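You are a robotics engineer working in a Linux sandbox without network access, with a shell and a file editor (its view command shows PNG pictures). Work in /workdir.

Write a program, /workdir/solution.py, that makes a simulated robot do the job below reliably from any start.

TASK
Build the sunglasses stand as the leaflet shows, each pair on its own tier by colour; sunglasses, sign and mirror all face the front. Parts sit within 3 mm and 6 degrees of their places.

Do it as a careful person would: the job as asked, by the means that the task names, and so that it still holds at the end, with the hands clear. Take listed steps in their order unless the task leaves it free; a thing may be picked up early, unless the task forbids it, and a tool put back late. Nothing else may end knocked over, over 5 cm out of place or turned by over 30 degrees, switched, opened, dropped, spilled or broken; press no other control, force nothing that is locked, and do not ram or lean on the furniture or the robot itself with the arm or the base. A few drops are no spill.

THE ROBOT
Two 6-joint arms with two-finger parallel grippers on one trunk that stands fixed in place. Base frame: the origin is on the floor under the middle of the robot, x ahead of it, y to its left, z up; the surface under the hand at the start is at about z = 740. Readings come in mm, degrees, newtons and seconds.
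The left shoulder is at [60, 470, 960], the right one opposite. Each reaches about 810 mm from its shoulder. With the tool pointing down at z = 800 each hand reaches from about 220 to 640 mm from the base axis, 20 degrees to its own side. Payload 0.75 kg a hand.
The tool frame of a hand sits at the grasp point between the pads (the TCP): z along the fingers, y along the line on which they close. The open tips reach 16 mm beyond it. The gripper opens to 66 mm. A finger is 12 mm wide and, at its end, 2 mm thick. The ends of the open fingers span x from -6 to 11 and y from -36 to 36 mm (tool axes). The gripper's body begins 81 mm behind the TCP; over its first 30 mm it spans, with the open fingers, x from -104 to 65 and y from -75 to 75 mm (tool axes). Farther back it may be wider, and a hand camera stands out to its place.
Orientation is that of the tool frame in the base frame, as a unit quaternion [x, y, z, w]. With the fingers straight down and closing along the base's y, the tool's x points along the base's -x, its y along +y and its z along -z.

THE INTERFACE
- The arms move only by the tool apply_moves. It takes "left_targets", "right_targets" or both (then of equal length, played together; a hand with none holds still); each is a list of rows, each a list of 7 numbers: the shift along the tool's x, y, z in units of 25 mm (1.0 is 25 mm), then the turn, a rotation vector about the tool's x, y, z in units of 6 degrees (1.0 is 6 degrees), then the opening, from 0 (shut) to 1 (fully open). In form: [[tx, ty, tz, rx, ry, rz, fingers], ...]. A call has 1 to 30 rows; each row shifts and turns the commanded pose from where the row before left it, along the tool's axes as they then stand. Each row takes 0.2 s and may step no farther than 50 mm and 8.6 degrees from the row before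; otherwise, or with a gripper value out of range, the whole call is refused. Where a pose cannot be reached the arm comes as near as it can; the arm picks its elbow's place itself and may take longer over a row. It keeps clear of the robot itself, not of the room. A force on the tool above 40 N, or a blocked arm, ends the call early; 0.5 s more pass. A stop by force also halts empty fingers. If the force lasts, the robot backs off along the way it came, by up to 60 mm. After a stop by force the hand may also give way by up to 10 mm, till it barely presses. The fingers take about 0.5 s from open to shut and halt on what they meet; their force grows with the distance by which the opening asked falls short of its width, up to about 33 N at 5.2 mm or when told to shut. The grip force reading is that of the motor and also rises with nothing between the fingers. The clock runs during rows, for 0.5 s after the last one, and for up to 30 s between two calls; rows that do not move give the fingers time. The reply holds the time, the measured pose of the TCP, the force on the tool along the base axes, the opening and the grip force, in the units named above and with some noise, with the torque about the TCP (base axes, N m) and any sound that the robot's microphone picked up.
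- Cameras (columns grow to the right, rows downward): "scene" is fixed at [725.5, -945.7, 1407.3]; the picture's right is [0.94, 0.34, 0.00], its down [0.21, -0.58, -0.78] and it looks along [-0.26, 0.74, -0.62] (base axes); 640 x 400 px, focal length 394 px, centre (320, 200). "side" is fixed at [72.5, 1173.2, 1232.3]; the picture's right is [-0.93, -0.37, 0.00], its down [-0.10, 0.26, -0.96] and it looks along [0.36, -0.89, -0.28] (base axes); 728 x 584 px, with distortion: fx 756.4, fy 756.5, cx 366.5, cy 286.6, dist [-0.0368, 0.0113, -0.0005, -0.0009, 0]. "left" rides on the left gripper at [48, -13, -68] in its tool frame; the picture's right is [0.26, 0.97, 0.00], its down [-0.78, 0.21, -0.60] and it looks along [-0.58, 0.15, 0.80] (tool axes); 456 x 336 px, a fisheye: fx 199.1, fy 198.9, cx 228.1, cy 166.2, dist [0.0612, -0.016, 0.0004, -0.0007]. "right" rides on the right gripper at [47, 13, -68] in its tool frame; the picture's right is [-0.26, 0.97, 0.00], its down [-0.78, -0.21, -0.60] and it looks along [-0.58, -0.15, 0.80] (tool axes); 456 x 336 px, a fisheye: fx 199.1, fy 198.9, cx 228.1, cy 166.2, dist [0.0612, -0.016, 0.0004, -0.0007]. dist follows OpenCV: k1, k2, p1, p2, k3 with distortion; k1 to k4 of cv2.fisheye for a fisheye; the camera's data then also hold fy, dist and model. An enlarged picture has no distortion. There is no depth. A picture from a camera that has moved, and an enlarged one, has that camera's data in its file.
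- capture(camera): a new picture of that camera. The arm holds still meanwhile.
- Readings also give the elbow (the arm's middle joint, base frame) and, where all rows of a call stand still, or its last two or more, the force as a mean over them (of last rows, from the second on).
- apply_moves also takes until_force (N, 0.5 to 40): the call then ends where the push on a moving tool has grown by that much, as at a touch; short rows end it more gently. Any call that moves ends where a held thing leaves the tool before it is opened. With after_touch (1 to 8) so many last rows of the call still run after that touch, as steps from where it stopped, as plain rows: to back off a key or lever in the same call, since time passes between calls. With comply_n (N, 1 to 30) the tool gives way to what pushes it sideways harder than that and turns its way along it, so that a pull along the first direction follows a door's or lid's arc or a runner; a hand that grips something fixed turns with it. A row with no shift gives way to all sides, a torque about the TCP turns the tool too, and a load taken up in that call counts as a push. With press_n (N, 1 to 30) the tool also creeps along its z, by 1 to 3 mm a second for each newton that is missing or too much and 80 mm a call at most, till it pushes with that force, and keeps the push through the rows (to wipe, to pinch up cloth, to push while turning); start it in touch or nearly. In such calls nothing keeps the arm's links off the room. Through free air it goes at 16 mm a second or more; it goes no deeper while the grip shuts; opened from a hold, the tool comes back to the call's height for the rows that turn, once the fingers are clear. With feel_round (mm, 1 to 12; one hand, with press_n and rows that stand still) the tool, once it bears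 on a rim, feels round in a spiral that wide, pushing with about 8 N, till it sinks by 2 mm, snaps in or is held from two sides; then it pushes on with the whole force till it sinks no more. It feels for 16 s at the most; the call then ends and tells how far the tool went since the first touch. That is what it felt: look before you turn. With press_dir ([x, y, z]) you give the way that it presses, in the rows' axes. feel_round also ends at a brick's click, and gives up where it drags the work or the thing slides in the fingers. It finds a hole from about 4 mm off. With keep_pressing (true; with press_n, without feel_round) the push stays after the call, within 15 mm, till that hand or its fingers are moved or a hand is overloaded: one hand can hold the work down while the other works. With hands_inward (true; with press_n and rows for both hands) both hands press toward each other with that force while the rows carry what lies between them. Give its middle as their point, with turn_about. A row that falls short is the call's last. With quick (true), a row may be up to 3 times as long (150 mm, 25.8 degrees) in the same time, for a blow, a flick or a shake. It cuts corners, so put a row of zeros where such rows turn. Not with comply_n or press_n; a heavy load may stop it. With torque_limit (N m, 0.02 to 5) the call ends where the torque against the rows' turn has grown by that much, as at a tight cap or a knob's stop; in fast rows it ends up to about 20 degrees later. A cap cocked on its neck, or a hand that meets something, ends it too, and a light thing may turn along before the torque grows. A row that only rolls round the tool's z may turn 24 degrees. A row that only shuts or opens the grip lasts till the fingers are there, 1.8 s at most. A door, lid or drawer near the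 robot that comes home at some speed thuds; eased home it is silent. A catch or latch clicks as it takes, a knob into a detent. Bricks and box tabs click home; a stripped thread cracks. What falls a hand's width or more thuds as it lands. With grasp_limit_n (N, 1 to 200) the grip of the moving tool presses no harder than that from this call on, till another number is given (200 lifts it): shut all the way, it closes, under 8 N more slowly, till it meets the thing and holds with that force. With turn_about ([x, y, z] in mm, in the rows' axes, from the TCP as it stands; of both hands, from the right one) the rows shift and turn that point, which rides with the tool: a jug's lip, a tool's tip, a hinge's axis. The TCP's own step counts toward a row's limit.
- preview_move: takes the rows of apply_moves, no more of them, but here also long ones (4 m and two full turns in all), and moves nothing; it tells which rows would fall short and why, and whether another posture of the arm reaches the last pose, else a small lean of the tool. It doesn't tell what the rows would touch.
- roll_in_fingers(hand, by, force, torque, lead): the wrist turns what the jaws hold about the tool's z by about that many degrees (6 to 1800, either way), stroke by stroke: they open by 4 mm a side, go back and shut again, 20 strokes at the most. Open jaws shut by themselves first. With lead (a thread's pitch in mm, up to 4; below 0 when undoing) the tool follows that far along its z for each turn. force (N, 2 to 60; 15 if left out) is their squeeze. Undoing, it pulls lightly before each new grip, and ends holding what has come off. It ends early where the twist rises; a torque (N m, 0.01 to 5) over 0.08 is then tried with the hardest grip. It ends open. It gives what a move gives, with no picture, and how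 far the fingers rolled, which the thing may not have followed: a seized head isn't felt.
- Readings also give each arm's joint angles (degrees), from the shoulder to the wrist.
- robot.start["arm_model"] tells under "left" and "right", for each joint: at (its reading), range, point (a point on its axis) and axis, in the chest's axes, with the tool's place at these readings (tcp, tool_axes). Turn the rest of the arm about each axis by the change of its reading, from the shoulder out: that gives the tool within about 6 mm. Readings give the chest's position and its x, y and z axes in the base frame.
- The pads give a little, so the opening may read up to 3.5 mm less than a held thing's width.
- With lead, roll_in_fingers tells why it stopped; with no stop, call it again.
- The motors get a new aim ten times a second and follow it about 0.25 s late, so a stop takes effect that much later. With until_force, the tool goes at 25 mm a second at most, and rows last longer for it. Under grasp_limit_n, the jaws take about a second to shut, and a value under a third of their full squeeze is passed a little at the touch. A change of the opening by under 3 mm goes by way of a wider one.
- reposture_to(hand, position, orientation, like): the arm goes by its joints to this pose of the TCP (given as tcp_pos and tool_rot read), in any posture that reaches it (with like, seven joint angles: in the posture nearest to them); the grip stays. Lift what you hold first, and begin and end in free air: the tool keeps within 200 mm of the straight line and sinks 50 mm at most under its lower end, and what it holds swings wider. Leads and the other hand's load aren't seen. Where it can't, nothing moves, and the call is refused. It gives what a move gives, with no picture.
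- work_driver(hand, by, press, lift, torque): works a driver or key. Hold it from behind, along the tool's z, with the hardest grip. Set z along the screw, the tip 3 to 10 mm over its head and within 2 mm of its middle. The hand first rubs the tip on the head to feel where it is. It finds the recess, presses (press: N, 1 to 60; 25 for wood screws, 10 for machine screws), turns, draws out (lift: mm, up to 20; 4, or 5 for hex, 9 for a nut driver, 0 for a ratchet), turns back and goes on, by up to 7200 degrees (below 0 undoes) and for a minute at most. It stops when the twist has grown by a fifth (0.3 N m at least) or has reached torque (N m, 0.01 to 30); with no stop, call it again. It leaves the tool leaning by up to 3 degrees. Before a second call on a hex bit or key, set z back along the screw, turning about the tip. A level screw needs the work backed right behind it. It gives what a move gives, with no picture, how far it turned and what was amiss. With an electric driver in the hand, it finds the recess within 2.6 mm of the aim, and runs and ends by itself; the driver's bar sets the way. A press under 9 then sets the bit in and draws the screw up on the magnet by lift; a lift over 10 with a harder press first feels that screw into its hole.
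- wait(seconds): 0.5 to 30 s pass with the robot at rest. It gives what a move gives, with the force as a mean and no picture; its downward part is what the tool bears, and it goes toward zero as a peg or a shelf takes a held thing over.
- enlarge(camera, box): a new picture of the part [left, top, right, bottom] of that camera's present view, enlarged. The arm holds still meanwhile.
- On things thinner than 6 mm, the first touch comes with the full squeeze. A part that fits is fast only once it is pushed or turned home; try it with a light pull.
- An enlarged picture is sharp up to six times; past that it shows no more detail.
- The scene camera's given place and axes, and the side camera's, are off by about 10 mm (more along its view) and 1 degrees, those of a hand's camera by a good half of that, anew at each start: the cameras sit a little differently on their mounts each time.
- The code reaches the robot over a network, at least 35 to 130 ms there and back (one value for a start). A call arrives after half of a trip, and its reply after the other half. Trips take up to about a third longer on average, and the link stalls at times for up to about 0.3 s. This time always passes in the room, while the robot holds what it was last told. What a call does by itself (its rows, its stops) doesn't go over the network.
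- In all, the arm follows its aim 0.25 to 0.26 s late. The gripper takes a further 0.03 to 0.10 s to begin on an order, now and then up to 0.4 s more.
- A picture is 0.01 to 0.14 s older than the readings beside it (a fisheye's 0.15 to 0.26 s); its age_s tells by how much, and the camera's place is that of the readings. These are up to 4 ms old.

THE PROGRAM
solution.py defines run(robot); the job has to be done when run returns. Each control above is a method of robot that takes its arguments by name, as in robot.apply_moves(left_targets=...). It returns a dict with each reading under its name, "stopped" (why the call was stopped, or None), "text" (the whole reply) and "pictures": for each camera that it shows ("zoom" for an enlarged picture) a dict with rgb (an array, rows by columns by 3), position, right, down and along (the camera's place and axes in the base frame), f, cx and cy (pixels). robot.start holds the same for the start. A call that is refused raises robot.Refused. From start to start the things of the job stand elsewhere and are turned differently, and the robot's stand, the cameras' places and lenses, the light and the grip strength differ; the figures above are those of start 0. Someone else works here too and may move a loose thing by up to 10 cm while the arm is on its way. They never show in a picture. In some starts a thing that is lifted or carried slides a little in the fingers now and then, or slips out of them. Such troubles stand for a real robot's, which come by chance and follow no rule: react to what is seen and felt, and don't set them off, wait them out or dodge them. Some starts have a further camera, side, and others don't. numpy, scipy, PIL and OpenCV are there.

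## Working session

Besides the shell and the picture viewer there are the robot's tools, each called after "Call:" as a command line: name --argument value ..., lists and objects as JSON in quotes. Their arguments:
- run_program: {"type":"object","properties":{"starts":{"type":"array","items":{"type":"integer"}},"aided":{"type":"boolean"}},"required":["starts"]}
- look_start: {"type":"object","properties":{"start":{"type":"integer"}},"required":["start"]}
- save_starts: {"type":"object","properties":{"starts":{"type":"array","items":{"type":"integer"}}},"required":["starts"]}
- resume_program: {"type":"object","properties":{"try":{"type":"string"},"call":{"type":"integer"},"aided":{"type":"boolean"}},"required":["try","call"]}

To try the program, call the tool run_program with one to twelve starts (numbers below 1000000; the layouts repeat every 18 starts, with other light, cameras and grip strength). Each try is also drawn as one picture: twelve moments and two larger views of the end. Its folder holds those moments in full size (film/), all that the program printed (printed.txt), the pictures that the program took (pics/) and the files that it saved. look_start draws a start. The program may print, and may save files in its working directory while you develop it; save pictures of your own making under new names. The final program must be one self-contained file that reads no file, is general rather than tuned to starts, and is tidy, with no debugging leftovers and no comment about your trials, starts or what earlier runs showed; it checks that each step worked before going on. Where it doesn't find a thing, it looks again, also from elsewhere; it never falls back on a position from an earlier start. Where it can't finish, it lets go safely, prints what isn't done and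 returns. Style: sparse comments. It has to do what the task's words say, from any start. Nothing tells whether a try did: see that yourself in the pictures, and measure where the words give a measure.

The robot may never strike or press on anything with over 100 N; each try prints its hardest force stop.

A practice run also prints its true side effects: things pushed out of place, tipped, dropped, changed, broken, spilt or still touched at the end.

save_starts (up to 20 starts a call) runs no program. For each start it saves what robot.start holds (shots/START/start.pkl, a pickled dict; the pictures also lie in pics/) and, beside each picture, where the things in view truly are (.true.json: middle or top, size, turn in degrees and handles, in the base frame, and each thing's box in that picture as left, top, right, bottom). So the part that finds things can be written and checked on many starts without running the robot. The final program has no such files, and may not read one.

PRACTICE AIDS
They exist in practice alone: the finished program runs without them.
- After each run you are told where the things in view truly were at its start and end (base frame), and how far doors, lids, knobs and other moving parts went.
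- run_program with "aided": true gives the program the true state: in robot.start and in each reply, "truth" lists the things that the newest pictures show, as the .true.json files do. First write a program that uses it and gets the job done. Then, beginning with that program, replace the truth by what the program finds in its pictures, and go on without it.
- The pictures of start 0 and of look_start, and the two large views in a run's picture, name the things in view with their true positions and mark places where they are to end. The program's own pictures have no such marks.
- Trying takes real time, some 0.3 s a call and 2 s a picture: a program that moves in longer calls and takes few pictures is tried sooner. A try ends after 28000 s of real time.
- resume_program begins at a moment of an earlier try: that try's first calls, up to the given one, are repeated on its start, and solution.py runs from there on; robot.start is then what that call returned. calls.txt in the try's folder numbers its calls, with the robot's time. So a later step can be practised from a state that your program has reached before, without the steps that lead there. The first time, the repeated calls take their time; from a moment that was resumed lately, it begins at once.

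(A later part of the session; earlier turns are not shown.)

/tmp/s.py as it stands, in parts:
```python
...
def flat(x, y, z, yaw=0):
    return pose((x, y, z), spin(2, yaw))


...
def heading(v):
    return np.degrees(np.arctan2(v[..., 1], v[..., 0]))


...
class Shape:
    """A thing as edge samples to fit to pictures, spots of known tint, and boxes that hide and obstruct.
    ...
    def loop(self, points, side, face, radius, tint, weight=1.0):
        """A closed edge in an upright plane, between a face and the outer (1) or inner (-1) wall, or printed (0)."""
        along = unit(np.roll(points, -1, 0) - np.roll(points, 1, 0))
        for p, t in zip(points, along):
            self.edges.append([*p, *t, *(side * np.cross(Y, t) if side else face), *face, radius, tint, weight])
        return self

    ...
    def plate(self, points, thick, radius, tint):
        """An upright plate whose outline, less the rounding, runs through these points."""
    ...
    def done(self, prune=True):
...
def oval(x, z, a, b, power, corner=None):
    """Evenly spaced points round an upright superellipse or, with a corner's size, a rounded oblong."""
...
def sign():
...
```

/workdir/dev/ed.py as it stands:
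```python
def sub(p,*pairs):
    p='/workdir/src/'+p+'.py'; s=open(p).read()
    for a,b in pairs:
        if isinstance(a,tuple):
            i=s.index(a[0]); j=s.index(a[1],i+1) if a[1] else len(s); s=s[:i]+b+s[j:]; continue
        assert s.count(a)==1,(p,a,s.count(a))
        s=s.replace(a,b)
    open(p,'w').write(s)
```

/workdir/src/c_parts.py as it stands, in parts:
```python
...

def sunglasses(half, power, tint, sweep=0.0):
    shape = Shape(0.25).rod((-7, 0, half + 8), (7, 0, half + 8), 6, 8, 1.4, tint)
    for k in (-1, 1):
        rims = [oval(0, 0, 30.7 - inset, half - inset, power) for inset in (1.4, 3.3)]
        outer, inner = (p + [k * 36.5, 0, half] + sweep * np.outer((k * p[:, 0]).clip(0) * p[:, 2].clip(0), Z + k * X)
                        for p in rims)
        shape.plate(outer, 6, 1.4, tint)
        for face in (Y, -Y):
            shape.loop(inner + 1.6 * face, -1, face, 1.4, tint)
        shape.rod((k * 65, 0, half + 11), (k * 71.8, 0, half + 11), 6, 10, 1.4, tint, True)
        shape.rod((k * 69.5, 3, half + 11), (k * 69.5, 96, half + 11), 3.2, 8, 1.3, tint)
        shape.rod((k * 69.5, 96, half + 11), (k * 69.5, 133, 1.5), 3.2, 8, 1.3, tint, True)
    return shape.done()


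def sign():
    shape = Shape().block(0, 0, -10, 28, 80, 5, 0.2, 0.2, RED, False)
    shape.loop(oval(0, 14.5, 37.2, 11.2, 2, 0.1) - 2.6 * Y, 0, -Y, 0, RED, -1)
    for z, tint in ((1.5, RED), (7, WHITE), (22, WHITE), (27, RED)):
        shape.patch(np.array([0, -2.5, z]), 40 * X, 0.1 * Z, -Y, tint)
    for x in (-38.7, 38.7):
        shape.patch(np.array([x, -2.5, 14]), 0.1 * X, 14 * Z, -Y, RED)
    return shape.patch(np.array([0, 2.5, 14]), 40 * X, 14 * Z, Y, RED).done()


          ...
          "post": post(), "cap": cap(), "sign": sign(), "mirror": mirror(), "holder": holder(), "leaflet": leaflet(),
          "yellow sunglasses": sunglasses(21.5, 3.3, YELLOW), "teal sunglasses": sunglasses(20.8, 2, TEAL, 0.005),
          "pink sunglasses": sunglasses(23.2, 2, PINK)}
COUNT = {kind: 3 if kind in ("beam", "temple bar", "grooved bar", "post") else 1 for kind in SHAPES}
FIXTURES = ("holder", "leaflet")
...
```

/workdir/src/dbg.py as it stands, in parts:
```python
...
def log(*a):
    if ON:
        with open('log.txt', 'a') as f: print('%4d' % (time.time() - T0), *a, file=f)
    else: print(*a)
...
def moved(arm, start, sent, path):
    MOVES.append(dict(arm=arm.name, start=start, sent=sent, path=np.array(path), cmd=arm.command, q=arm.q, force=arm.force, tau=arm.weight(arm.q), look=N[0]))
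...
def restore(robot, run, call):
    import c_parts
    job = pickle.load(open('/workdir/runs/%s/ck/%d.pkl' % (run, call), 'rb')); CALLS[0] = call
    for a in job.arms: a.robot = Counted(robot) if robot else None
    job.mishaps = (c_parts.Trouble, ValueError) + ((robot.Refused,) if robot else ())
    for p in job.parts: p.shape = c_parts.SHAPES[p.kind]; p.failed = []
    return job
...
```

View /workdir/v/m.jpg

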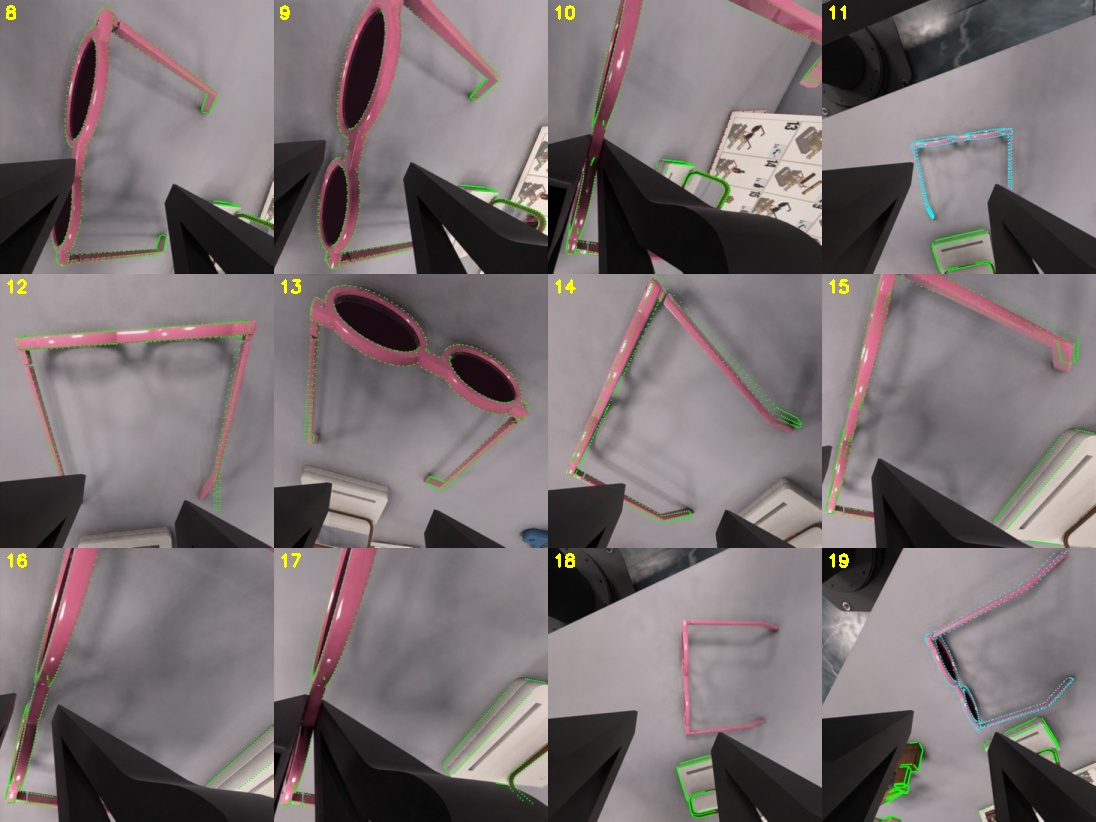

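```bash
cd /workdir; cat src/d_vision.py
```

```text
from b_shape import *  #D

# ---------------------------------------------------------------- pictures

class Picture:
    """A picture with its lens and its maps of colour, balanced on the grey table."""

    def __init__(self, shot, white=None):
        self.rgb = shot["rgb"]
        self.size = np.array(self.rgb.shape[1::-1])
        self.f, self.c = np.array([shot["f"], shot.get("fy", shot["f"])]), np.array([shot["cx"], shot["cy"]]) - 0.5
        self.dist = shot["dist"] if shot.get("model") == "fisheye" else None
        smooth = cv2.GaussianBlur(self.rgb.astype(np.float32), (0, 0), 0.7)
        log = np.log(smooth + 12)
        light, a, b = log.mean(2), log[..., 0] - log[..., 1], log[..., 1] - log[..., 2]
        if white is None:
            grey = (np.hypot(a, b) < 0.2) & (light > 4.4) & (light < 5.5)
            white = [float(np.median(v[grey])) for v in (light, a, b)] if grey.any() else [5.0, 0.0, 0.0]
        self.white = white
        light, a, b = light - white[0], a - white[1], b - white[2]
        R, G, B = np.moveaxis(smooth * np.exp([-white[1], 0, white[2]]).astype(np.float32), 2, 0)
        self.colour = np.dstack([(R + G + B) / 3, 2.0 * (R - G), 1.6 * (G - B)])
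        warm = ramp(a + b, 0.13, 0.26) * ramp(b, 0.0, 0.08) * ramp(b - a, 0.65, 0.4)
        reddish, plain = a / (abs(b) + 0.02), ramp(np.hypot(a, b), 0.22, 0.12)
        paper = cv2.morphologyEx(light, cv2.MORPH_CLOSE, np.ones((7, 7)))
        ink = (ramp(paper - light, 0.15, 0.3) * ramp(paper, -0.3, -0.1) * plain).astype(np.float32)
        inked = cv2.blur(ink, (61, 61)) > 0.015
        page = cv2.morphologyEx(light, cv2.MORPH_CLOSE, np.ones((21, 21)))
        printed = inked * ramp(page - (np.percentile(page[inked], 80) if inked.any() else 0), -0.25, -0.12)
        walnut = warm * ramp(reddish, 0.7, 0.95)
        self.tints = np.array([
            warm * ramp(reddish, 1.05, 0.8),
            walnut,
            ramp(b - a, 0.35, 0.6) * ramp(b, 0.4, 0.6),
            ramp(a, -0.2, -0.45),
            ramp(a, 0.2, 0.35) * ramp(b, -0.05, -0.15) * ramp(a, 1.2, 0.9),
            ramp(a, 0.6, 0.9) * ramp(b, 0.25, 0.1),
            printed,
            1 - printed,
            plain * ramp(light, -0.1, -0.45),
            plain * ramp(light, -0.6, -0.2),
            1 - walnut,
            np.ones_like(a)], np.float32)
        self.blind = np.zeros(a.shape, bool)

    def project(self, p):
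        if self.dist is None:
            return p[..., :2] / np.maximum(p[..., 2:], 1.0) * self.f + self.c
        r = np.maximum(np.hypot(p[..., 0], p[..., 1]), 1e-9)
        t = np.arctan2(r, p[..., 2])
        return p[..., :2] * (t * np.polyval([*self.dist[::-1], 1], t * t) / r)[..., None] * self.f + self.c

    def rays(self, uv):
        return np.c_[(uv - self.c) / self.f, np.ones(len(uv))]

    def inside(self, uv, margin=3):
        return ((uv > margin) & (uv < self.size - 1 - margin)).all(-1)

    def shows(self, points, solids):
        uv = self.project(points)
        u, v = np.clip(np.rint(uv), 0, self.size - 1).astype(int).T
        return self.inside(uv) & (points[:, 2] > 15) & ~self.blind[v, u] & ~hidden(points, solids)

    def mask_dark(self, solids):
        """Marks as blind what is dark within the outline of these solids."""
        columns, rows = (np.linspace(0, n, 57) for n in self.size)
        zone = hidden(300 * self.rays(lattice(columns, rows)), solids).reshape(57, 57).T
        zone = cv2.resize(np.uint8(zone), tuple(self.size)) & (self.tints[BLACK] > 0.5)
        self.blind = cv2.dilate(cv2.morphologyEx(zone, cv2.MORPH_OPEN, np.ones((9, 9))), np.ones((7, 7))) > 0


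def sample(layer, uv):
    uv = uv.astype(np.float32)
    return cv2.remap(layer, uv[..., 0], uv[..., 1], cv2.INTER_LINEAR, borderMode=cv2.BORDER_REPLICATE)


def hidden(points, solids):
    """Which points are cut off from the eye by convex solids, all in the camera's frame."""
    if not len(points) or not len(solids):
        return np.zeros(len(points), bool)
    planes = np.swapaxes(solids, 0, 1).astype(np.float32)
    slope = planes[..., :3] @ points.T.astype(np.float32) + 1e-12
    meet = planes[..., 3:] / slope
    return (np.where(slope < 0, meet, 0).max(0).clip(0) < np.where(slope > 0, meet, 1).min(0).clip(max=0.996)).any(0)


def outline(shape, eye):
    """Where a shape's edges show from the eye: points, their outer sides, which are contours, which show at all."""
    E = shape.edges
    ray, n1, n2 = unit(eye - E[:, :3]), E[:, 6:9], E[:, 9:12]
    f1, f2 = (ray * n1).sum(1), (ray * n2).sum(1)
    contour = (f1 > 0) != (f2 > 0)
    side = unit(np.cross(E[:, 3:6], ray))
    side *= np.where((side * (n1 + n2)).sum(1) < 0, -1, 1)[:, None]
    points = E[:, :3] + E[:, 12:13] * np.where(contour[:, None], side, (n1 + n2) * 0.707)
    crease = (np.minimum(f1, f2) > 0.08) & (E[:, 12] < 1.4)
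    grazing = (E[:, 14] < 0) & (f1 < 0.25)
    return points, side, contour, ((contour & (abs(E[:, 14]) > 0.5)) | crease) & ~grazing


class Trace:
    """Edge evidence across the visible edges of a shape at the pose T in the camera's frame."""

    def __init__(self, pic, shape, T, screens, reach, most=500):
        points, side, contour, shows = outline(shape, inv(T)[:3, 3])
        cam = app(T, points)
        uv = pic.project(cam)
        rows = np.flatnonzero(shows & pic.inside(uv) & (cam[:, 2] > 15))
        stride = max(1, len(rows) // (2 * most))
        rows = rows[::stride]
        rows = rows[pic.shows(cam[rows], np.concatenate([moved(shape.core, T), screens]))]
        self.share = stride * len(rows) / max(1, shows.sum())
        flow = np.stack([pic.project(cam[rows] + 0.1 * axis) - uv[rows] for axis in T[:3, :3].T], 2) * 10
        along = (flow @ shape.edges[rows, 3:6, None])[..., 0]
        keep = np.flatnonzero(norm(along, axis=1) > 0.25 * pic.f[0] / norm(cam[rows], axis=1))
        self.extent = stride * abs(shape.edges[rows[keep], 14]).sum()
        keep = keep[np.linspace(0, len(keep) - 1, min(most, len(keep))).astype(int)]
        rows, flow, along = rows[keep], flow[keep], unit(along[keep])
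        self.n, self.uv, self.contour = len(rows), uv[rows], contour[rows]
        self.rows = rows  #D
        if not self.n:
            return
        tint, weight = shape.edges[rows, 13].astype(int), shape.edges[rows, 14]
        normal = along[:, ::-1] * [1, -1]
        pull = (normal[:, None] @ flow)[:, 0]
        outward = np.where((pull * side[rows]).sum(1) < 0, -1, 1)[:, None]
        coarse = np.hypot(1, shape.rough * norm(pull, axis=1, keepdims=True))  # close by, the model's flaws show
        normal, along, pull = normal * outward * coarse, along * coarse, pull * outward / coarse
        self.normal = normal  #D
        self.slope = np.c_[pull, np.radians(np.cross(points[rows], pull))]
        self.weight = abs(weight) * np.where(self.contour | (weight < 0), 1, 0.5)
        self.swell = (self.contour & (weight > 0.5)) * np.hypot(0.08 * norm(pull, axis=1), 0.25)

        steps = np.arange(-reach - 3, reach + 4)
        grid = self.uv[:, None] + steps[:, None] * normal[:, None]
        a, b, c = (sample(pic.colour, grid + k * along[:, None]) for k in (-1.5, 0, 1.5))
        mean = (a + b + c) / 3
        step = norm(mean[:, 4:-2] - mean[:, 2:-4], axis=2)
        contrast = np.maximum(step - 0.8 * norm(a - c, axis=2)[:, 3:-3], 0) / (mean[:, 3:-3, 0] + 25)
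        dye = np.zeros(grid.shape[:2], np.float32)
        for k in np.unique(tint):
            dye[tint == k] = sample(pic.tints[k], grid[tint == k])
        inner, outer = np.maximum(dye[:, :-6], dye[:, 1:-5]), dye[:, 6:]
        rim = (self.contour & (weight > 0.5) & (tint != ANY))[:, None]
        suits = np.where(rim, inner * (1 - 0.45 * outer), np.maximum(inner, outer))
        strength = contrast / (contrast + 0.08) * (0.12 + 0.88 * suits) * pic.inside(grid[:, 3:-3], 1)
        peak = (step[:, 1:-1] >= step[:, :-2]) & (step[:, 1:-1] > step[:, 2:])
        curve = np.minimum(step[:, :-2] - 2 * step[:, 1:-1] + step[:, 2:], -1e-6)
        spot, value = peak * (steps[4:-4] + 0.5 * (step[:, :-2] - step[:, 2:]) / curve), peak * strength[:, 1:-1]
        best = np.argsort(-value, axis=1)[:, :5]
        self.spot, self.value = np.take_along_axis(spot, best, 1), np.take_along_axis(value, best, 1)

    def match(self, shift, sigma):
        """Each sample's distance to its likeliest edge, and its weight."""
        gap = self.spot - shift[:, None]
        w = self.value ** 2 * np.exp(-0.5 * (gap / sigma) ** 2)
        total = w.sum(1)
        return (w * gap).sum(1) / (total + 1e-9), self.weight * total / (total + 0.08)

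    def score(self, shift):
        """The mean support of the edges, and that of the edges which fix the worst supported direction."""
        support = (self.value * np.exp(-0.5 * (self.spot - shift[:, None]) ** 2)).max(1)
        weights = self.weight * (unit(self.slope[:, :3]) ** 4).T
        return support @ self.weight / self.weight.sum(), ((weights @ support + 2) / (weights.sum(1) + 4)).min()


def fill(pic, shape, T, screens):
    """How much of what should show of a shape has the right tint."""
    spots = shape.spots[(unit(inv(T)[:3, 3] - shape.spots[:, :3]) * shape.spots[:, 3:6]).sum(1) > 0.2]
    cam = app(T, spots[:, :3])
    shows = pic.shows(cam, np.concatenate([moved(shape.core, T), screens]))
    u, v = np.rint(pic.project(cam[shows])).astype(int).T
    return (pic.tints[spots[shows, 6].astype(int), v, u].sum() + 1.5) / (shows.sum() + 2)


class Fit:
    """A shape's pose fitted to a picture's edges, from the guess T with covariance cov in the shape's frame."""

    def __init__(self, pic, shape, T, cov, screens):
        self.good = self.score = self.weakest = self.fill = self.facing = self.n = self.extent = self.strain = 0
        self.root = np.linalg.cholesky(cov)

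        def trace(v, reach, most):
            return Trace(pic, shape, T @ nudge(self.root @ v), screens, reach, most)

        v = np.zeros(6)
        first = trace(v, 2, 60)
        self.expected = first.share
        if first.n < 8:
            return
        reach = int(np.clip(2.5 * np.percentile(norm(first.slope @ self.root, axis=1), 75), 5, 70))
        ranked, sigmas = [], (4, 3, 2, 2, 1.5, 1, 1) if reach > 6 else (2.5, 2, 1.5, 1, 1)
        for start in [v] + (self.starts(trace(v, reach, 220), reach) if reach > 6 else []):
            tr = trace(start, 10, 220)
            if tr.n >= 8:
                end, (score, weakest) = self.settle(tr, start, sigmas)
                ranked.append(((0.75 * score + 0.25 * weakest) * min(1, tr.n / 30) - 0.004 * end @ end, end))
        v = max(ranked, key=lambda r: r[0])[1] if ranked else v
        for sigmas in ((2, 1.5, 1, 1), (1, 0.8, 0.8, 0.8)):
            tr = trace(v, 6, 500)
            if tr.n < 8:
                return
            v, scores = self.settle(tr, v, sigmas)
        self.T, self.n, self.extent, self.strain = T @ nudge(self.root @ v), tr.n, tr.extent, norm(v)
        self.score, self.weakest, self.fill = *scores, fill(pic, shape, self.T, screens)
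        self.facing = self.fill - fill(pic, shape, self.T @ HALF_TURN, screens)
        needed = np.clip(0.27 + 0.055 * self.strain + (self.fill < 0.65), 0.3, 0.38) if reach > 20 else 0.3
        needed = max(needed, 0.08 * self.strain)
        shaded = (self.score > 0.55 or not shape.plain) and self.weakest > 0.3 and self.strain < 2
        self.good = self.score > needed and self.weakest > 0.15 and (self.fill > 0.3 or shaded) and self.n > 25
        self.trace = tr  #D

    def starts(self, tr, reach):
        slope, blur, grid = tr.slope @ self.root, max(1.5, reach / 12), np.arange(-reach, reach + 1)
        table = (tr.value[:, None] * np.exp(-0.5 * ((tr.spot[:, None] - grid[:, None]) / blur) ** 2)).max(2)
        table = np.pad(table * tr.weight[:, None], ((0, 0), (1, 1))).astype(np.float32)
        cloud = RNG.normal(size=(1500, 6)) * RNG.uniform(0.3, 1.3, (1500, 1))
        for jitter in (0.3, 0.12, 0):
            index = np.clip(np.rint(cloud @ slope.T).astype(int) + reach + 1, 0, 2 * reach + 2)
            cloud = cloud[np.argsort(0.004 * tr.n * (cloud ** 2).sum(1) - table[np.arange(tr.n), index].sum(1))]
            if jitter:
                cloud = np.repeat(cloud[:100], 15, 0)
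                cloud += jitter * RNG.normal(size=cloud.shape) * (np.arange(1500) % 15 > 0)[:, None]
        starts = []
        for v in cloud[:300]:
            if len(starts) < 4 and all(norm(slope @ (v - s)) > 1.5 * blur * np.sqrt(tr.n) for s in starts):
                starts.append(v)
        return starts

    def settle(self, tr, v, sigmas):
        """Least squares on the matched edges; a seventh unknown takes up that outlines look a little fat or thin."""
        slope, v, d = np.c_[tr.slope @ self.root, tr.swell], np.r_[v, 0], np.zeros(7)
        for sigma in sigmas:
            gap, w = tr.match(slope @ d, sigma)
            weighted = slope.T * w * 0.2 / sigma ** 2
            d = d + np.linalg.solve(weighted @ slope + np.eye(7), weighted @ gap - v - d)
        gap, w = tr.match(slope @ d, sigmas[-1])
        w = w * 0.2 / sigmas[-1] ** 2
        shared = (tr.slope.T * w) @ tr.swell
        share = shared / (w @ tr.swell ** 2 + 1)
        self.info = (tr.slope.T * w) @ tr.slope - np.outer(share, shared)
        self.pull = (tr.slope.T * w) @ gap - share * ((w * tr.swell) @ gap - d[6])
        return (v + d)[:6], tr.score(slope @ d)
```

```bash
cd /workdir; cat src/f_world.py; sed -n 1,200p dev/fake.py | grep -n "def " 
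```

```text
from c_parts import *  #D
from e_arm import *  #D

# ---------------------------------------------------------------- what is known of the arms and the parts

CALIBRATION_DOUBT = np.r_[[2.5, 2, 2, 3, 2, 3], [0, 0.15, 0.3, 0.5, 0.8, 0], [3, 3, 3, 0.3, 0.3, 0.3], LOCAL_DOUBT,
                          [4, 4, 9, 0.6, 0.6, 0.6]]
PROPPED = np.array([0, 0, 7, 5, 5, 0])
LEANING = np.diag([0.5, 0.5, 0.2, 5, 0.3, 0.5]) ** 2  # the play of a plate in the holder's slot
MODEL_DOUBT = np.array([0.15, 0.15, 0.2, 0.2, 0.2, 0.15])


def on_table(shift, turn):
    return np.array([shift, shift, 0.2, 0.1, 0.1, turn])


def lying(T, rest):
    """The pose near T in which a part lies on the table in this way."""
    level = T @ inv(rest)
    return flat(*level[:2, 3], TABLE, heading(level[:3, 0])) @ rest


class Part:
    """A thing and its pose: in the base frame, or in the tool's frame while a hand holds it."""

    def __init__(self, kind, shape, T, span):
        self.kind, self.shape, self.T, self.span = kind, shape, T, span
        self.hand, self.built, self.score, self.unseen = None, False, 0.0, False
        self.parent = self.place = self.shuns = None
        self.failed = []

    def where(self):
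        return self.hand.tool() @ self.T if self.hand else self.T


class World:
    """One Kalman filter over both arms' calibration and the poses of all parts."""

    def __init__(self, arms):
        self.arms, self.parts, self.cov = arms, [], np.zeros((0, 0))
        for arm in arms:
            arm.span, arm.seen_from = self.extend(CALIBRATION), arm.q
            self.cov[arm.span, arm.span] = np.diag(CALIBRATION_DOUBT ** 2)

    def extend(self, n):
        self.cov = np.pad(self.cov, (0, n))
        return slice(len(self.cov) - n, len(self.cov))

    def add(self, kind, T, doubt):
        part = Part(kind, SHAPES[kind], T, self.extend(6))
        self.parts.append(part)
        self.put(part, T, doubt)
        return part

    def put(self, part, T, doubt, hand=None, link=None):
        """Sets a part's pose anew; link tells how it moves with the filter's other numbers."""
        part.T, part.hand = T, hand
        link = np.zeros((6, len(self.cov))) if link is None else link
        shared = link @ self.cov
        own = shared @ link.T
        self.cov[part.span], self.cov[:, part.span] = shared, shared.T
        self.cov[part.span, part.span] = own
        self.blur([part], doubt)

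    def tie(self, part, parent, T, doubt):
        """Sets a part at the pose T in another's frame."""
        link = np.zeros((6, len(self.cov)))
        link[:, parent.span] = adjoint(inv(T))
        self.put(part, parent.T @ T, doubt, None, link)

    def blur(self, parts, doubt):
        """Adds a shared doubt, given along the axes of the base or, for a held part, at the fingertips."""
        frame, root = pose(PINCH if parts[0].hand else parts[0].T[:3, 3]), np.zeros((len(self.cov), 6))
        if parts[0].hand and parts[0].kind in TABS and parts[0].hand.width < 8:  # a plate lies flat on the pads
            doubt = np.tile((1, 0.3), 3) * doubt
        for part in parts:
            root[part.span] = adjoint(inv(part.T) @ frame) * doubt
        self.cov += root @ root.T

    def age(self, arm, kept=1.0):
        """The part of an arm's error that the calibration lacks changes as the arm moves or bears a load."""
        way = norm((arm.q - arm.seen_from) * [1, 1, 1, 0.7, 0.7, 0.4])
        kept *= np.exp(-(way / 50) ** 2 - way / 400 - 0.001)
        rows = np.arange(arm.span.start, arm.span.stop)
        local = rows[LOCAL]
        self.cov[local] *= kept
        self.cov[:, local] *= kept
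        self.cov[local, local] += (1 - kept ** 2) * LOCAL_DOUBT ** 2
        self.cov[rows, rows] += (1 - kept ** 2) * (0.01 * CALIBRATION_DOUBT) ** 2
        arm.cal[LOCAL] *= kept
        arm.seen_from = arm.q

    def predict(self, arm, part):
        """A part's pose in an arm's camera, and how that depends on the filter's numbers."""
        link = np.zeros((6, len(self.cov)))
        if part.span:
            link[:, part.span] = np.eye(6)
        if part.hand is arm:
            T = inv(arm.eye()) @ part.T
            link[:, arm.span][:, MOUNT] = -adjoint(inv(T))
        else:
            T = inv(arm.camera()) @ part.T
            link[:, arm.span] = -adjoint(inv(part.T)) @ arm.sensitivity()
        return T, link

    def absorb(self, arm, part, fit):
        total = np.zeros(len(self.cov))
        for _ in range(2):
            T, link = self.predict(arm, part)
            sight = unit(inv(T)[:3, 3] - part.shape.centre)
            floor = np.diag(MODEL_DOUBT ** 2)
            floor[:3, :3] += np.outer(sight, sight) * (0.003 * norm(T[:3, 3])) ** 2
            floor *= max(1, fit.strain / 2.5) ** 4
            shared = self.cov @ link.T
            gain = shared @ np.linalg.inv(np.eye(6) + fit.info @ (link @ shared + floor))
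            step = gain @ (fit.info @ (twist(inv(T) @ fit.T) + link @ total) + fit.pull) - total
            total += step
            for other in self.arms:
                other.cal += step[other.span]
            for other in self.parts:
                other.T = other.T @ nudge(step[other.span])
        self.cov -= gain @ fit.info @ shared.T
        self.cov = (self.cov + self.cov.T) / 2
        part.score = fit.score

    def screens(self, arm, part):
        """The solids that may hide a part from an arm's camera, in that camera's frame."""
        view = inv(arm.camera())
        solids = [moved(fingers(other.width, -38 if other is arm else -60).screen, view @ other.tool())
                  for other in self.arms]
        target = app(view @ part.where(), part.shape.centre)
        for other in self.parts:
            T = view @ other.where()
            centre = app(T, other.shape.centre)
            along = np.clip(centre @ target / (target @ target), 0, 1)
            if other is not part and norm(centre - along * target) < other.shape.radius + along * part.shape.radius:
                solids.append(moved(other.shape.screen, T))
        return np.concatenate(solids)

    def fit(self, arm, pic, part, extra=0.0):
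        T, link = self.predict(arm, part)
        cov = 2 * link @ self.cov @ link.T + np.diag((2 * MODEL_DOUBT) ** 2) + extra
        return Fit(pic, part.shape, T, cov, self.screens(arm, part))

    def locate_camera(self, arm, shots, needed):
        """Finds how the camera sits on the hand, from (picture, opening) pairs of the fingers; tells whether it did."""
        cal, cov, results = arm.cal, self.cov, []
        for start in lattice(*[(0, -1.6, 1.6)] * 3):
            arm.cal, self.cov, scores = cal.copy(), cov.copy(), []
            arm.cal[MOUNT][:3] += start * np.sqrt(np.diag(cov)[arm.span][MOUNT][:3])
            for pic, opening in shots:
                tips = Part("fingers", fingers(opening), np.eye(4), None)
                tips.hand, pic.blind[:] = arm, False
                T, link = self.predict(arm, tips)
                fit = Fit(pic, tips.shape, T, link @ self.cov @ link.T + np.diag(MODEL_DOUBT ** 2), tips.shape.core[:0])
                scores.append(fit.score)
                if fit.score > 0.3:
                    self.absorb(arm, tips, fit)
            results.append((min(scores), arm.cal, self.cov))
            self.trials = [(round(r[0], 2), r[1][MOUNT][:3].round(1).tolist()) for r in results]  #D
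            if min(scores) > 0.72:
                break
        score, arm.cal, self.cov = max([*results, (needed, cal, cov)], key=lambda result: result[0])
        return score > needed

    def silhouettes(self, arm, pic, parts):
        mask, view = np.zeros(pic.rgb.shape[:2], np.uint8), inv(arm.camera())
        hulls = [app(inv(arm.eye()), points) for points in np.split(fingers(arm.width, -45).edges[:, :3], 2)]
        for part in parts:
            hulls += list(app(view @ part.where(), part.shape.corners).reshape(-1, 8, 3))
        for points in hulls:
            if points[:, 2].min() > 1:
                cv2.fillConvexPoly(mask, cv2.convexHull(pic.project(points).clip(-9000, 9000).astype(np.int32)), 1)
        return cv2.dilate(mask, np.ones((5, 5), np.uint8)) > 0

    def proposals(self, arm, pic, shape, rest, known, allowed):
        """Poses on the table at which the shape's spots fall on unexplained patches of their own tint."""
        spots = shape.spots[shape.spots[:, 3:6] @ rest[2, :3] > -0.9]
        spots = spots[RNG.permutation(len(spots))[:90]]
        points, normals, tints = app(rest, spots[:, :3]), spots[:, 3:6] @ rest[:3, :3].T, spots[:, 6].astype(int)
        key, camera, period = tints.min(), arm.camera(), shape.period if abs(rest[2, 2]) > 0.99 else 360
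        masks = {t: cv2.morphologyEx(np.uint8(pic.tints[t] > 0.5), cv2.MORPH_OPEN, np.ones((2, 2))) for t in set(tints)}
        pixels = np.argwhere(masks[key] & ~known)[:, ::-1]
        if len(pixels) < 60:
            return []
        costs = np.full((ANY + 1, *(pic.size[::-1] + 2)), 0.45, np.float32)
        for tint, mask in masks.items():
            gap = cv2.distanceTransform(1 - mask, cv2.DIST_L2, 3) * (camera[2, 3] - TABLE) / pic.f[0]
            costs[tint, 1:-1, 1:-1] = np.where(known, 0.45, np.minimum(gap / 4, 1))

        def cost(cloud):
            T = inv(camera) @ pose(np.c_[cloud[:, :2], np.full(len(cloud), TABLE)], spin(2, cloud[:, 2]))
            uv = np.clip(np.rint(pic.project(app(T, points))) + 1, 0, pic.size + 1).astype(int)
            facing = (unit(inv(T)[:, None, :3, 3] - points) * normals).sum(2) > 0.1
            weight = np.where(facing, 1, 0.3 if shape.plain else 0.01)
            return (weight * costs[tints, uv[..., 1], uv[..., 0]]).sum(1) / weight.sum(1)

        yaw, anchor = RNG.uniform(0, 360, 2000), RNG.choice(points[tints == key], 2000)
        rays = pic.rays(RNG.choice(pixels, 2000)) @ camera[:3, :3].T
        hits = camera[:3, 3] + rays * (TABLE + anchor[:, 2:] - camera[2, 3]) / np.minimum(rays[:, 2:], -0.05)
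        cloud = np.c_[(hits - (spin(2, yaw) @ anchor[..., None])[..., 0])[:, :2], yaw]
        for keep, jitter in ((24, 8), (18, 5), (12, 3), (8, 1.5), (6, 0)):
            cloud = cloud[allowed(cloud[:, :2])]
            if not len(cloud):
                return []
            value, leaders = cost(cloud), []
            while len(leaders) < keep and value.min() < (0.7 if jitter else 0.3):
                leaders.append(cloud[value.argmin()])
                offset = cloud - leaders[-1]
                turn = (offset[:, 2] + period / 2) % period - period / 2
                value[(norm(offset[:, :2], axis=1) < 0.25 * shape.radius) & (abs(turn) < 25)] = 1
            cloud = np.repeat(np.reshape(leaders, (-1, 3)), 40 if jitter else 1, 0)
            spread = jitter * np.r_[[max(1, shape.radius / 90)] * 2, 1] * (np.arange(len(cloud)) % 40 > 0)[:, None]
            cloud = cloud + spread * RNG.normal(size=cloud.shape)
        return [flat(x, y, TABLE, yaw) @ rest for x, y, yaw in cloud]

    def guess(self, arm, pic, kind, T, slack):
        """Fits a shape near a pose that was proposed from this same picture; slack lets it lie less flat."""
        part = Part(kind, SHAPES[kind], T, None)
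        seen, link = self.predict(arm, part)
        root = adjoint(inv(T) @ pose(app(T, part.shape.centre))) * (on_table(60, 30) + slack)
        sight, up = unit(inv(seen)[:3, 3] - part.shape.centre), T[2, :3]
        info = np.linalg.inv(2 * link @ self.cov @ link.T + root @ root.T + np.diag(MODEL_DOUBT ** 2))
        across = (np.eye(3) - np.outer(sight, sight)) @ adjoint(pose(-part.shape.centre))[:3]
        info += across.T @ across / (2.5 + (part.shape.radius / 70) ** 2) ** 2
        info[3:, 3:] += np.outer(up, up) / 5 ** 2
        return Fit(pic, part.shape, seen, np.linalg.inv(info), self.screens(arm, part))

    def search(self, arm, pic, wanted, allowed, slack=0):
        """Adds the parts that this picture shows, of the wanted (kind, resting pose) pairs."""
        known, found = self.silhouettes(arm, pic, [part for part in self.parts if part.kind != "holder"]), []
        fits = [(self.guess(arm, pic, kind, T, slack), kind, rest) for kind, rest in wanted
                for T in self.proposals(arm, pic, SHAPES[kind], rest, known, allowed)]
        self.tried = [(f, k, arm.camera() @ f.T) for f, k, _ in fits if f.n]  #D
        for fit, kind, rest in sorted(fits, key=lambda f: -(f[0].score + f[0].weakest / 2) * f[0].fill):
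            if fit.score < 0.44 or fit.weakest < 0.3 or fit.fill < 0.5 or fit.n < 40 or not self.missing(kind):
                continue
            if kind in SLOTS and fit.facing < 0.15:
                continue
            uv = pic.project(app(fit.T, SHAPES[kind].spots[:, :3]))
            shows = pic.inside(uv, 0)
            if not shows.any() or known[tuple(uv[shows].astype(int).T[::-1])].mean() > 0.45:
                continue
            part = Part(kind, SHAPES[kind], lying(arm.camera() @ fit.T, rest), None)
            if shows.mean() > 0.75:
                part = self.add(kind, part.T, on_table(60, 30) + (0.5 * PROPPED if kind == "leaflet" else slack))
                self.absorb(arm, part, fit)
                found.append(part)
            known |= self.silhouettes(arm, pic, [part])
        return found

    def missing(self, kind):
        return COUNT[kind] - sum(part.kind == kind for part in self.parts)
6:    def __init__(s,st):
8:    def apply_moves(s,left_targets=None,right_targets=None,**o):
13:    def look(s,arm,points,*first): arm.robot.t+=1.5; return list(first)
14:    def find_missing(s): pass
15:    def close_on(s,part,arm,g,*a):
17:    def set_down(s,*a): s.note[-1]='('+s.note[-1]+')'; return super().set_down(*a)
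18:    def hand_over(s,*a): s.note.append('PASS'); return super().hand_over(*a)
19:    def pull(s,*a): s.note.append('PULL'); return super().pull(*a)
20:    def tenon_shows(s,*a): return True
21:    def recover(s): s.note.append('!'); super().recover()
22:    def survey(s): s.mark_bounds()
25:def make(st):
```

```bash
cd /workdir; grep -l "forget.*sunglasses" runs/0[23]*/log.txt | tr '\n' ' '; echo; ls -d runs/0[23]*_start* | wc -l; for r in 034 035 037 038; do echo == $r; cat runs/${r}_*/printed.txt | grep -v "^$" | sed 's/ (.*//' | sort | uniq -c | sort -rn | cut -c1-150; done
```

```text
runs/028_start121/log.txt runs/033_start192/log.txt runs/034_start195/log.txt runs/035_start213/log.txt runs/037_start221/log.txt runs/038_start229/log.txt runs/038_start234/log.txt 
111
== 034
      3 Setback: the right arm was stopped
      2 Setback: the mirror does not go in
      2 Setback: no free way for the right arm
      1 Setback: the temple bar has slid in the fingers
      1 Setback: the post has slid in the fingers
      1 Setback: the plinth is not where it was
      1 Setback: the grooved bar has slid in the fingers
      1 Setback: the beam does not show in the hand
      1 Not done: not found: pink sunglasses. Still to fit: plinth, sign, beam, temple bar, grooved bar, yellow sunglasses, post, beam, temple bar, gr
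== 035
      2 Setback: the pink sunglasses is not where it was
      2 Setback: out of the left arm's reach
      1 Setback: the temple bar is not where it was
      1 Setback: the temple bar does not show in the hand
      1 Setback: the post has slid in the fingers
      1 Setback: the fingers missed the plinth
      1 Setback: the fingers missed the mirror
      1 Not done: not found: mirror. Still to fit: beam, temple bar, grooved bar, yellow sunglasses, post, beam, temple bar, grooved bar, teal sunglas
== 037
    101 Setback: the stand is not where it was
      5 Setback: the left arm was stopped
      4 Setback: the temple bar does not go in
      3 Setback: the pink sunglasses is not where it was
      1 Setback: the temple bar is not where it was
      1 Setback: the temple bar has gone
      1 Setback: the sign is not where it was
      1 Setback: the sign does not show in the hand
      1 Setback: the left arm was stopped on its way
      1 Setback: the fingers missed the temple bar
      1 Setback: the cap does not show in the hand
      1 Setback: the beam is not where it was
      1 Setback: the beam has gone
      1 Setback: no free way for the left arm
      1 Not done: the left arm was stopped. Still to fit: temple bar, grooved bar, pink sunglasses, post, cap, mirror.
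      1 Not done: not found: pink sunglasses. Still to fit: pink sunglasses, post, cap, mirror.
== 038
     13 Setback: the pink sunglasses is out of reach
      4 Setback: the pink sunglasses has come along on a finger
      3 Setback: no free way for the right arm
      2 Setback: the right arm was stopped
      2 Setback: the plinth is not where it was
      2 Setback: the grooved bar does not go in
      1 Setback: the temple bar has gone
      1 Setback: the pink sunglasses does not show in the hand
      1 Setback: the mirror does not show in the hand
      1 Setback: the grooved bar does not show in the hand
      1 Not done: the pink sunglasses is out of reach. Still to fit: pink sunglasses, post, cap, mirror.
      1 Not done: not found: pink sunglasses. Still to fit: pink sunglasses, post, cap, mirror.
```

```bash
cd /workdir; cat dev/fake.py | sed -n 1,80p; cat dev/rep.py; cat dev/r.sh; cat dev/smoke.py
```

```text
from off import *
import j_job as J, e_arm, traceback
e_arm.FRICTION[:]=0; e_arm.GIVE[:]=0; e_arm.DRAG[:]=0; e_arm.Arm.anchor=lambda s:None
NAME={'stand plinth':'plinth','tier beam':'beam','stand post':'post'}
class Robot(Stub):
    def __init__(s,st):
        super().__init__(st); s.T={n:pose(s.start[n+'_tcp_pos'],Rotation.from_quat(s.start[n+'_tool_rot']).as_matrix()) for n in('left','right')}; s.t=0; s.grab=0
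    def apply_moves(s,left_targets=None,right_targets=None,**o):
        n='left' if left_targets else 'right'; rows=left_targets or right_targets; s.t+=.2*len(rows)+.7
        for r in rows: s.T[n]=s.T[n]@nudge(np.array(r[:6])*[25,25,25,6,6,6])
        return {n+'_tcp_pos':s.T[n][:3,3],n+'_tool_rot':Rotation.from_matrix(s.T[n][:3,:3]).as_quat(),n+'_grip_width':r[6]*66 or s.grab,n+'_force':[0,0,0],'stopped':None,'text':''}
class Fake(J.Job):
    def look(s,arm,points,*first): arm.robot.t+=1.5; return list(first)
    def find_missing(s): pass
    def close_on(s,part,arm,g,*a):
        arm.robot.grab=J.GRIPS[part.kind].widths[g]-1; s.n+=1; G=J.GRIPS[part.kind].poses[g]; part.score=.6; s.note.append('%s%s%d%s'%(dbg.short(part.kind)[:2],arm.name[0].upper(),round(np.degrees(np.arctan2(G[2,0],-G[2,2]))),'s'*int(J.GRIPS[part.kind].skews[g]!=0))); return super().close_on(part,arm,g,*a)
    def set_down(s,*a): s.note[-1]='('+s.note[-1]+')'; return super().set_down(*a)
    def hand_over(s,*a): s.note.append('PASS'); return super().hand_over(*a)
    def pull(s,*a): s.note.append('PULL'); return super().pull(*a)
    def tenon_shows(s,*a): return True
    def recover(s): s.note.append('!'); super().recover()
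    def survey(s): s.mark_bounds()
EXTRA=pickle.load(open('/workdir/dev/extra.pkl','rb')) if os.path.exists('/workdir/dev/extra.pkl') else {}
POOL=None
def make(st):
    W=Fake(Robot(st)); W.n=0; W.note=[]
    for t in truth(st):
        k=NAME.get(t['name'],t['name'])
        if 'sungl' in k: k={762:'yellow',761:'teal',763:'pink'}[round(t['centre'][2])]+' sunglasses'
        W.add(k,flat(*t['centre'][:2],TABLE,t['yaw']),on_table(1,1))
    for k,T in EXTRA[st%18].items(): W.add(k,T,on_table(1,1))
    if st>=100:
        r=np.random.default_rng(st); global POOL
        POOL=POOL or [make(i) for i in range(18)]
        mid=lambda V:np.mean([p.T[1,3] for p in V.parts if p.kind in('holder','leaflet') or 'sungl' in p.kind])
        y0=mid(W); edge=290 if st%18 in(6,16) else 245; old={p:p.T for p in W.parts}
        for _ in range(200):
            done=[p for p in W.parts if p.kind=='leaflet']; ok=True
            order=[W.the(k) for k in('holder','yellow sunglasses','teal sunglasses','pink sunglasses','plinth')]+[p for k in('beam','temple bar','grooved bar','cap','post') for p in W.parts if p.kind==k]
            for p in order:
                for n in range(60):
                    V=POOL[r.integers(18)]; q=r.choice([q for q in V.parts if q.kind==p.kind])
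                    yaw=heading(q.T[:3,0])+r.normal()*6
                    if p.kind in('grooved bar','cap','post') or p.kind in('beam','temple bar') and abs(yaw%180-90)>20: yaw=r.uniform(0,360)
                    if p.kind=='plinth': yaw+=90*r.integers(4)
                    T=flat(q.T[0,3]+r.normal()*12,q.T[1,3]+y0-mid(V)+r.normal()*15,TABLE,yaw); pts=app(T,p.shape.edges[::3,:3])
                    reach=min(norm((T[:3,3]-a.shoulder)[:2]) for a in W.arms)
                    if J.Obstacles([(d.shape,d.T) for d in done]).distance(pts[None],table=False)[0]>(14 if 'sungl' in p.kind else 19) and pts[:,0].min()>edge and T[0,3]<765 and reach<(720 if p.kind in('grooved bar','temple bar') else 700): p.T=T; done.append(p); break
                else: ok=False; break
            if ok: break
        for k in J.SLOTS: W.the(k).T=W.the('holder').T@inv(old[W.the('holder')])@old[W.the(k)]
        for a in W.arms: a.cal[OFFSET]=r.normal(size=6)*[1,.8,1,2,1.2,2]
    elif st>=18:
        r=np.random.default_rng(st); M=pose((r.uniform(-10,10),r.uniform(-30,30),0))@about([450,0,0],r.uniform(-4,4))
        for p in W.parts: p.T=M@p.T
        for a in W.arms: a.cal[OFFSET]=r.normal(size=6)*[1,.8,1,2,1.2,2]
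        for p in r.permutation([p for p in W.parts if p.kind not in('leaflet','holder','sign','mirror') and 'sungl' not in p.kind]):
            for _ in range(3):
                T=p.T@flat(0,0,0,r.uniform(0,360) if p.kind!='plinth' else 90*r.integers(4)+r.uniform(-10,10)); pts=app(T,p.shape.edges[::5,:3])
                if W.obstacles(p).distance(pts[None],table=False)[0]>12 and pts[:,0].min()>245: p.T=T; break
    return W
if __name__=='__main__':
    v=len(sys.argv)>2; SAID=[]; J.print=lambda *a:SAID.append(str(a[-1]))
    if not v: dbg.log=lambda *a:None
    for st in eval(sys.argv[1]):
        if st%18 not in EXTRA: continue
        W=make(st); t=time.time(); err=''; SAID.clear()
        try: err=W.build(); err='FAIL '+err if err else ''
        except (Trouble,KeyError) as e: err="FAIL "+SAID[-1]
        print(st,'cpu %.0f robot %.0f picks %d'%(time.time()-t,W.arms[0].robot.t,W.n),W.site is not None and W.site[:2,3].round(),err,set(SAID) or '',' '.join(W.note),flush=True)
from fake import *
import glob
def shots(run): return {int(os.path.basename(f).split('_')[0]):f for f in glob.glob('/workdir/runs/%s/pics/*_zoom.png'%run)}
def load(f):
    c=json.load(open(f[:-3]+'json')); c['rgb']=cv2.imread(f)[...,::-1].copy(); return c
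class Replay:
    def __init__(s,job,arm,files): s.files=list(files); s.arm=arm
    def place(s):
        s.arm.q=s.arm.ik(J.camera_pose(load(s.files[0]))@inv(s.arm.mount)); return s.arm
    def enlarge(s,camera,box): return {'pictures':{'zoom':load(s.files.pop(0))}}
#!/bin/bash
cd /workdir/dev; OMP_NUM_THREADS=1 python - "$@"
from fake import *
run=sys.argv[1]; files=zooms(run); S=state(run)
class R(Robot):
    k=0
    def enlarge(s,camera,box):
        if s.k>=min(len(files),int(sys.argv[2])): raise SystemExit('smoke ok, %d pictures'%s.k)
        f=files[s.k]; s.k+=1; c=json.load(open(f[:-3]+'json')); c['rgb']=cv2.imread(f)[...,::-1].copy(); return {'pictures':{'zoom':c}}
r=R(int(run.split('start')[-1])); r.grab=20
said=[]; dbg.log=lambda *a:said.append(a[0]) if a[0].isupper() else None
try: J.run(r)
finally: print(said)
```

```bash
cd /workdir/dev; cat off.py | head -40; python - <<'EOF'
from ed import sub
sub('c_parts',(('def sunglasses(half, power, tint, sweep=0.0):','def sign():'),'''STYLES = {"yellow sunglasses": (YELLOW, 21.5, 3.3, 0), "teal sunglasses": (TEAL, 20.8, 2, 0.005),
          "pink sunglasses": (PINK, 23.2, 2, 0)}  # tint, half the rim's height, its squareness and its upsweep


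def hinge(side, fold):
    return flat(side * 69.5, 3, 0, side * fold)


def temple(kind, shape, T=np.eye(4)):
    tint, half = STYLES[kind][:2]
    root, bend, tip = app(T, [(0, 0, half + 11), (0, 93, half + 11), (0, 130, 1.5)])
    return shape.rod(root, bend, 3.2, 8, 1.3, tint).rod(bend, tip, 3.2, 8, 1.3, tint, True)


def sunglasses(kind, folds=(0, 0)):
    """The front, with a temple for each angle by which one is folded in."""
    tint, half, power, sweep = STYLES[kind]
    shape = Shape(0.25).rod((-7, 0, half + 8), (7, 0, half + 8), 6, 8, 1.4, tint)
    for k in (-1, 1):
        rims = [oval(0, 0, 30.7 - inset, half - inset, power) for inset in (1.4, 3.3)]
        outer, inner = (p + [k * 36.5, 0, half] + sweep * np.outer((k * p[:, 0]).clip(0) * p[:, 2].clip(0), Z + k * X)
                        for p in rims)
        shape.plate(outer, 6, 1.4, tint)
        for face in (Y, -Y):
            shape.loop(inner + 1.6 * face, -1, face, 1.4, tint)
        shape.rod((k * 65, 0, half + 11), (k * 71.8, 0, half + 11), 6, 10, 1.4, tint, True)
        if folds:
            temple(kind, shape, hinge(k, folds[k > 0]))
    return shape.done()


'''),
('''          "yellow sunglasses": sunglasses(21.5, 3.3, YELLOW), "teal sunglasses": sunglasses(20.8, 2, TEAL, 0.005),
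          "pink sunglasses": sunglasses(23.2, 2, PINK)}
''','''          **{kind: sunglasses(kind) for kind in STYLES}}
FRONTS = {kind: sunglasses(kind, None) for kind in STYLES}
TEMPLES = {kind: temple(kind, Shape(0.25)).done() for kind in STYLES}
'''))
sub('f_world',('''    def locate_camera(''','''    def fit_hinged(self, arm, pic, part, extra=0.0):
        """Fits a part; sunglasses that fit badly are also tried with their temples folded, and keep the better shape."""
        fit, shape, folds = self.fit(arm, pic, part, extra), part.shape, list(part.folds)
        if part.kind not in STYLES or part.built or fit.weakest > 0.36 or fit.expected < 0.4:
            return fit
        part.shape = FRONTS[part.kind]
        front = self.fit(arm, pic, part, extra)
        if front.good:
            screens = np.r_[self.screens(arm, part), moved(part.shape.screen, front.T)]
            for i, side in enumerate((-1, 1)):
                tries = [Fit(pic, TEMPLES[part.kind], front.T @ hinge(side, fold), HINGED, screens)
                         for fold in (folds[i], 5, 20, 35, 50, 65, 80)]
                best = max(tries, key=lambda fit: fit.good * fit.score * fit.fill)
                if best.good and best.score > 0.42:
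                    folds[i] = max(side * heading((inv(front.T) @ best.T)[:3, 0]), 0)
            part.shape = sunglasses(part.kind, folds)
            folded = self.fit(arm, pic, part, extra)
            dbg.log("  folds", np.round(folds, 1), "%.2f %.2f -> %.2f %.2f" % (fit.score, fit.weakest, folded.score, folded.weakest))  #D
            if folded.good and folded.score + folded.weakest > fit.score + fit.weakest + 0.1:
                part.folds = folds
                return folded
        part.shape = shape
        return fit

    def locate_camera('''),
('''        self.failed = []
''','''        self.failed, self.folds = [], (0, 0)
'''),
('''MODEL_DOUBT = ''','''HINGED = np.diag([0.5, 0.5, 0.5, 1.2, 0.5, 5]) ** 2
MODEL_DOUBT = '''))
EOF
sed -i 's/p.failed = \[\]/p.failed = []; p.folds = (0, 0)/' ../src/dbg.py
```

```text
import os; os.environ['OMP_NUM_THREADS']=os.environ['OPENBLAS_NUM_THREADS']='1'
from dv import *
import h_cell as h_job, dbg
class Stub:
    class Refused(Exception): pass
    def __init__(s,st): s.start=pickle.load(open(f'/workdir/shots/{st%18}/start.pkl','rb'))
def zooms(run): return sorted(glob.glob(f'/workdir/runs/{run}/pics/*_zoom.png'),key=lambda f:int(os.path.basename(f).split('_')[0]))
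def state(run,name='state'): return pickle.load(open(f'/workdir/runs/{run}/{name}.pkl','rb'))
def picture(run,L):
    f=zooms(run)[L.get('shot',L['n']+3)]; c=json.load(open(f[:-3]+'json')); c['rgb']=cv2.imread(f)[...,::-1].copy()
    return Picture(c,L['white'])
def replay(run,n,S=None,cls=None):
    S=S or state(run); L=[l for l in S['looks'] if l['n']==n][0]
    W=(cls or h_job.Cell)(Stub(int(run.split('start')[-1]))); arm=[a for a in W.arms if a.name==L['arm']][0]
    arm.mount=L['eye']; arm.q=arm.ik(L['C']@inv(L['eye'])); arm.width=L['width']; W.cov*=.1**2
    for k,T,h,b,_ in L['parts']:
        p=W.add(k,T,on_table(1,.5)); p.built=b
        if h: W.put(p,inv(arm.tool())@T,np.array([1,1,1,1,1,1.]),arm); arm.held=p
    pic=picture(run,L); pic.mask_dark(moved(fingers(arm.width,-60,3).screen,inv(arm.eye())))
    return W,arm,pic
```

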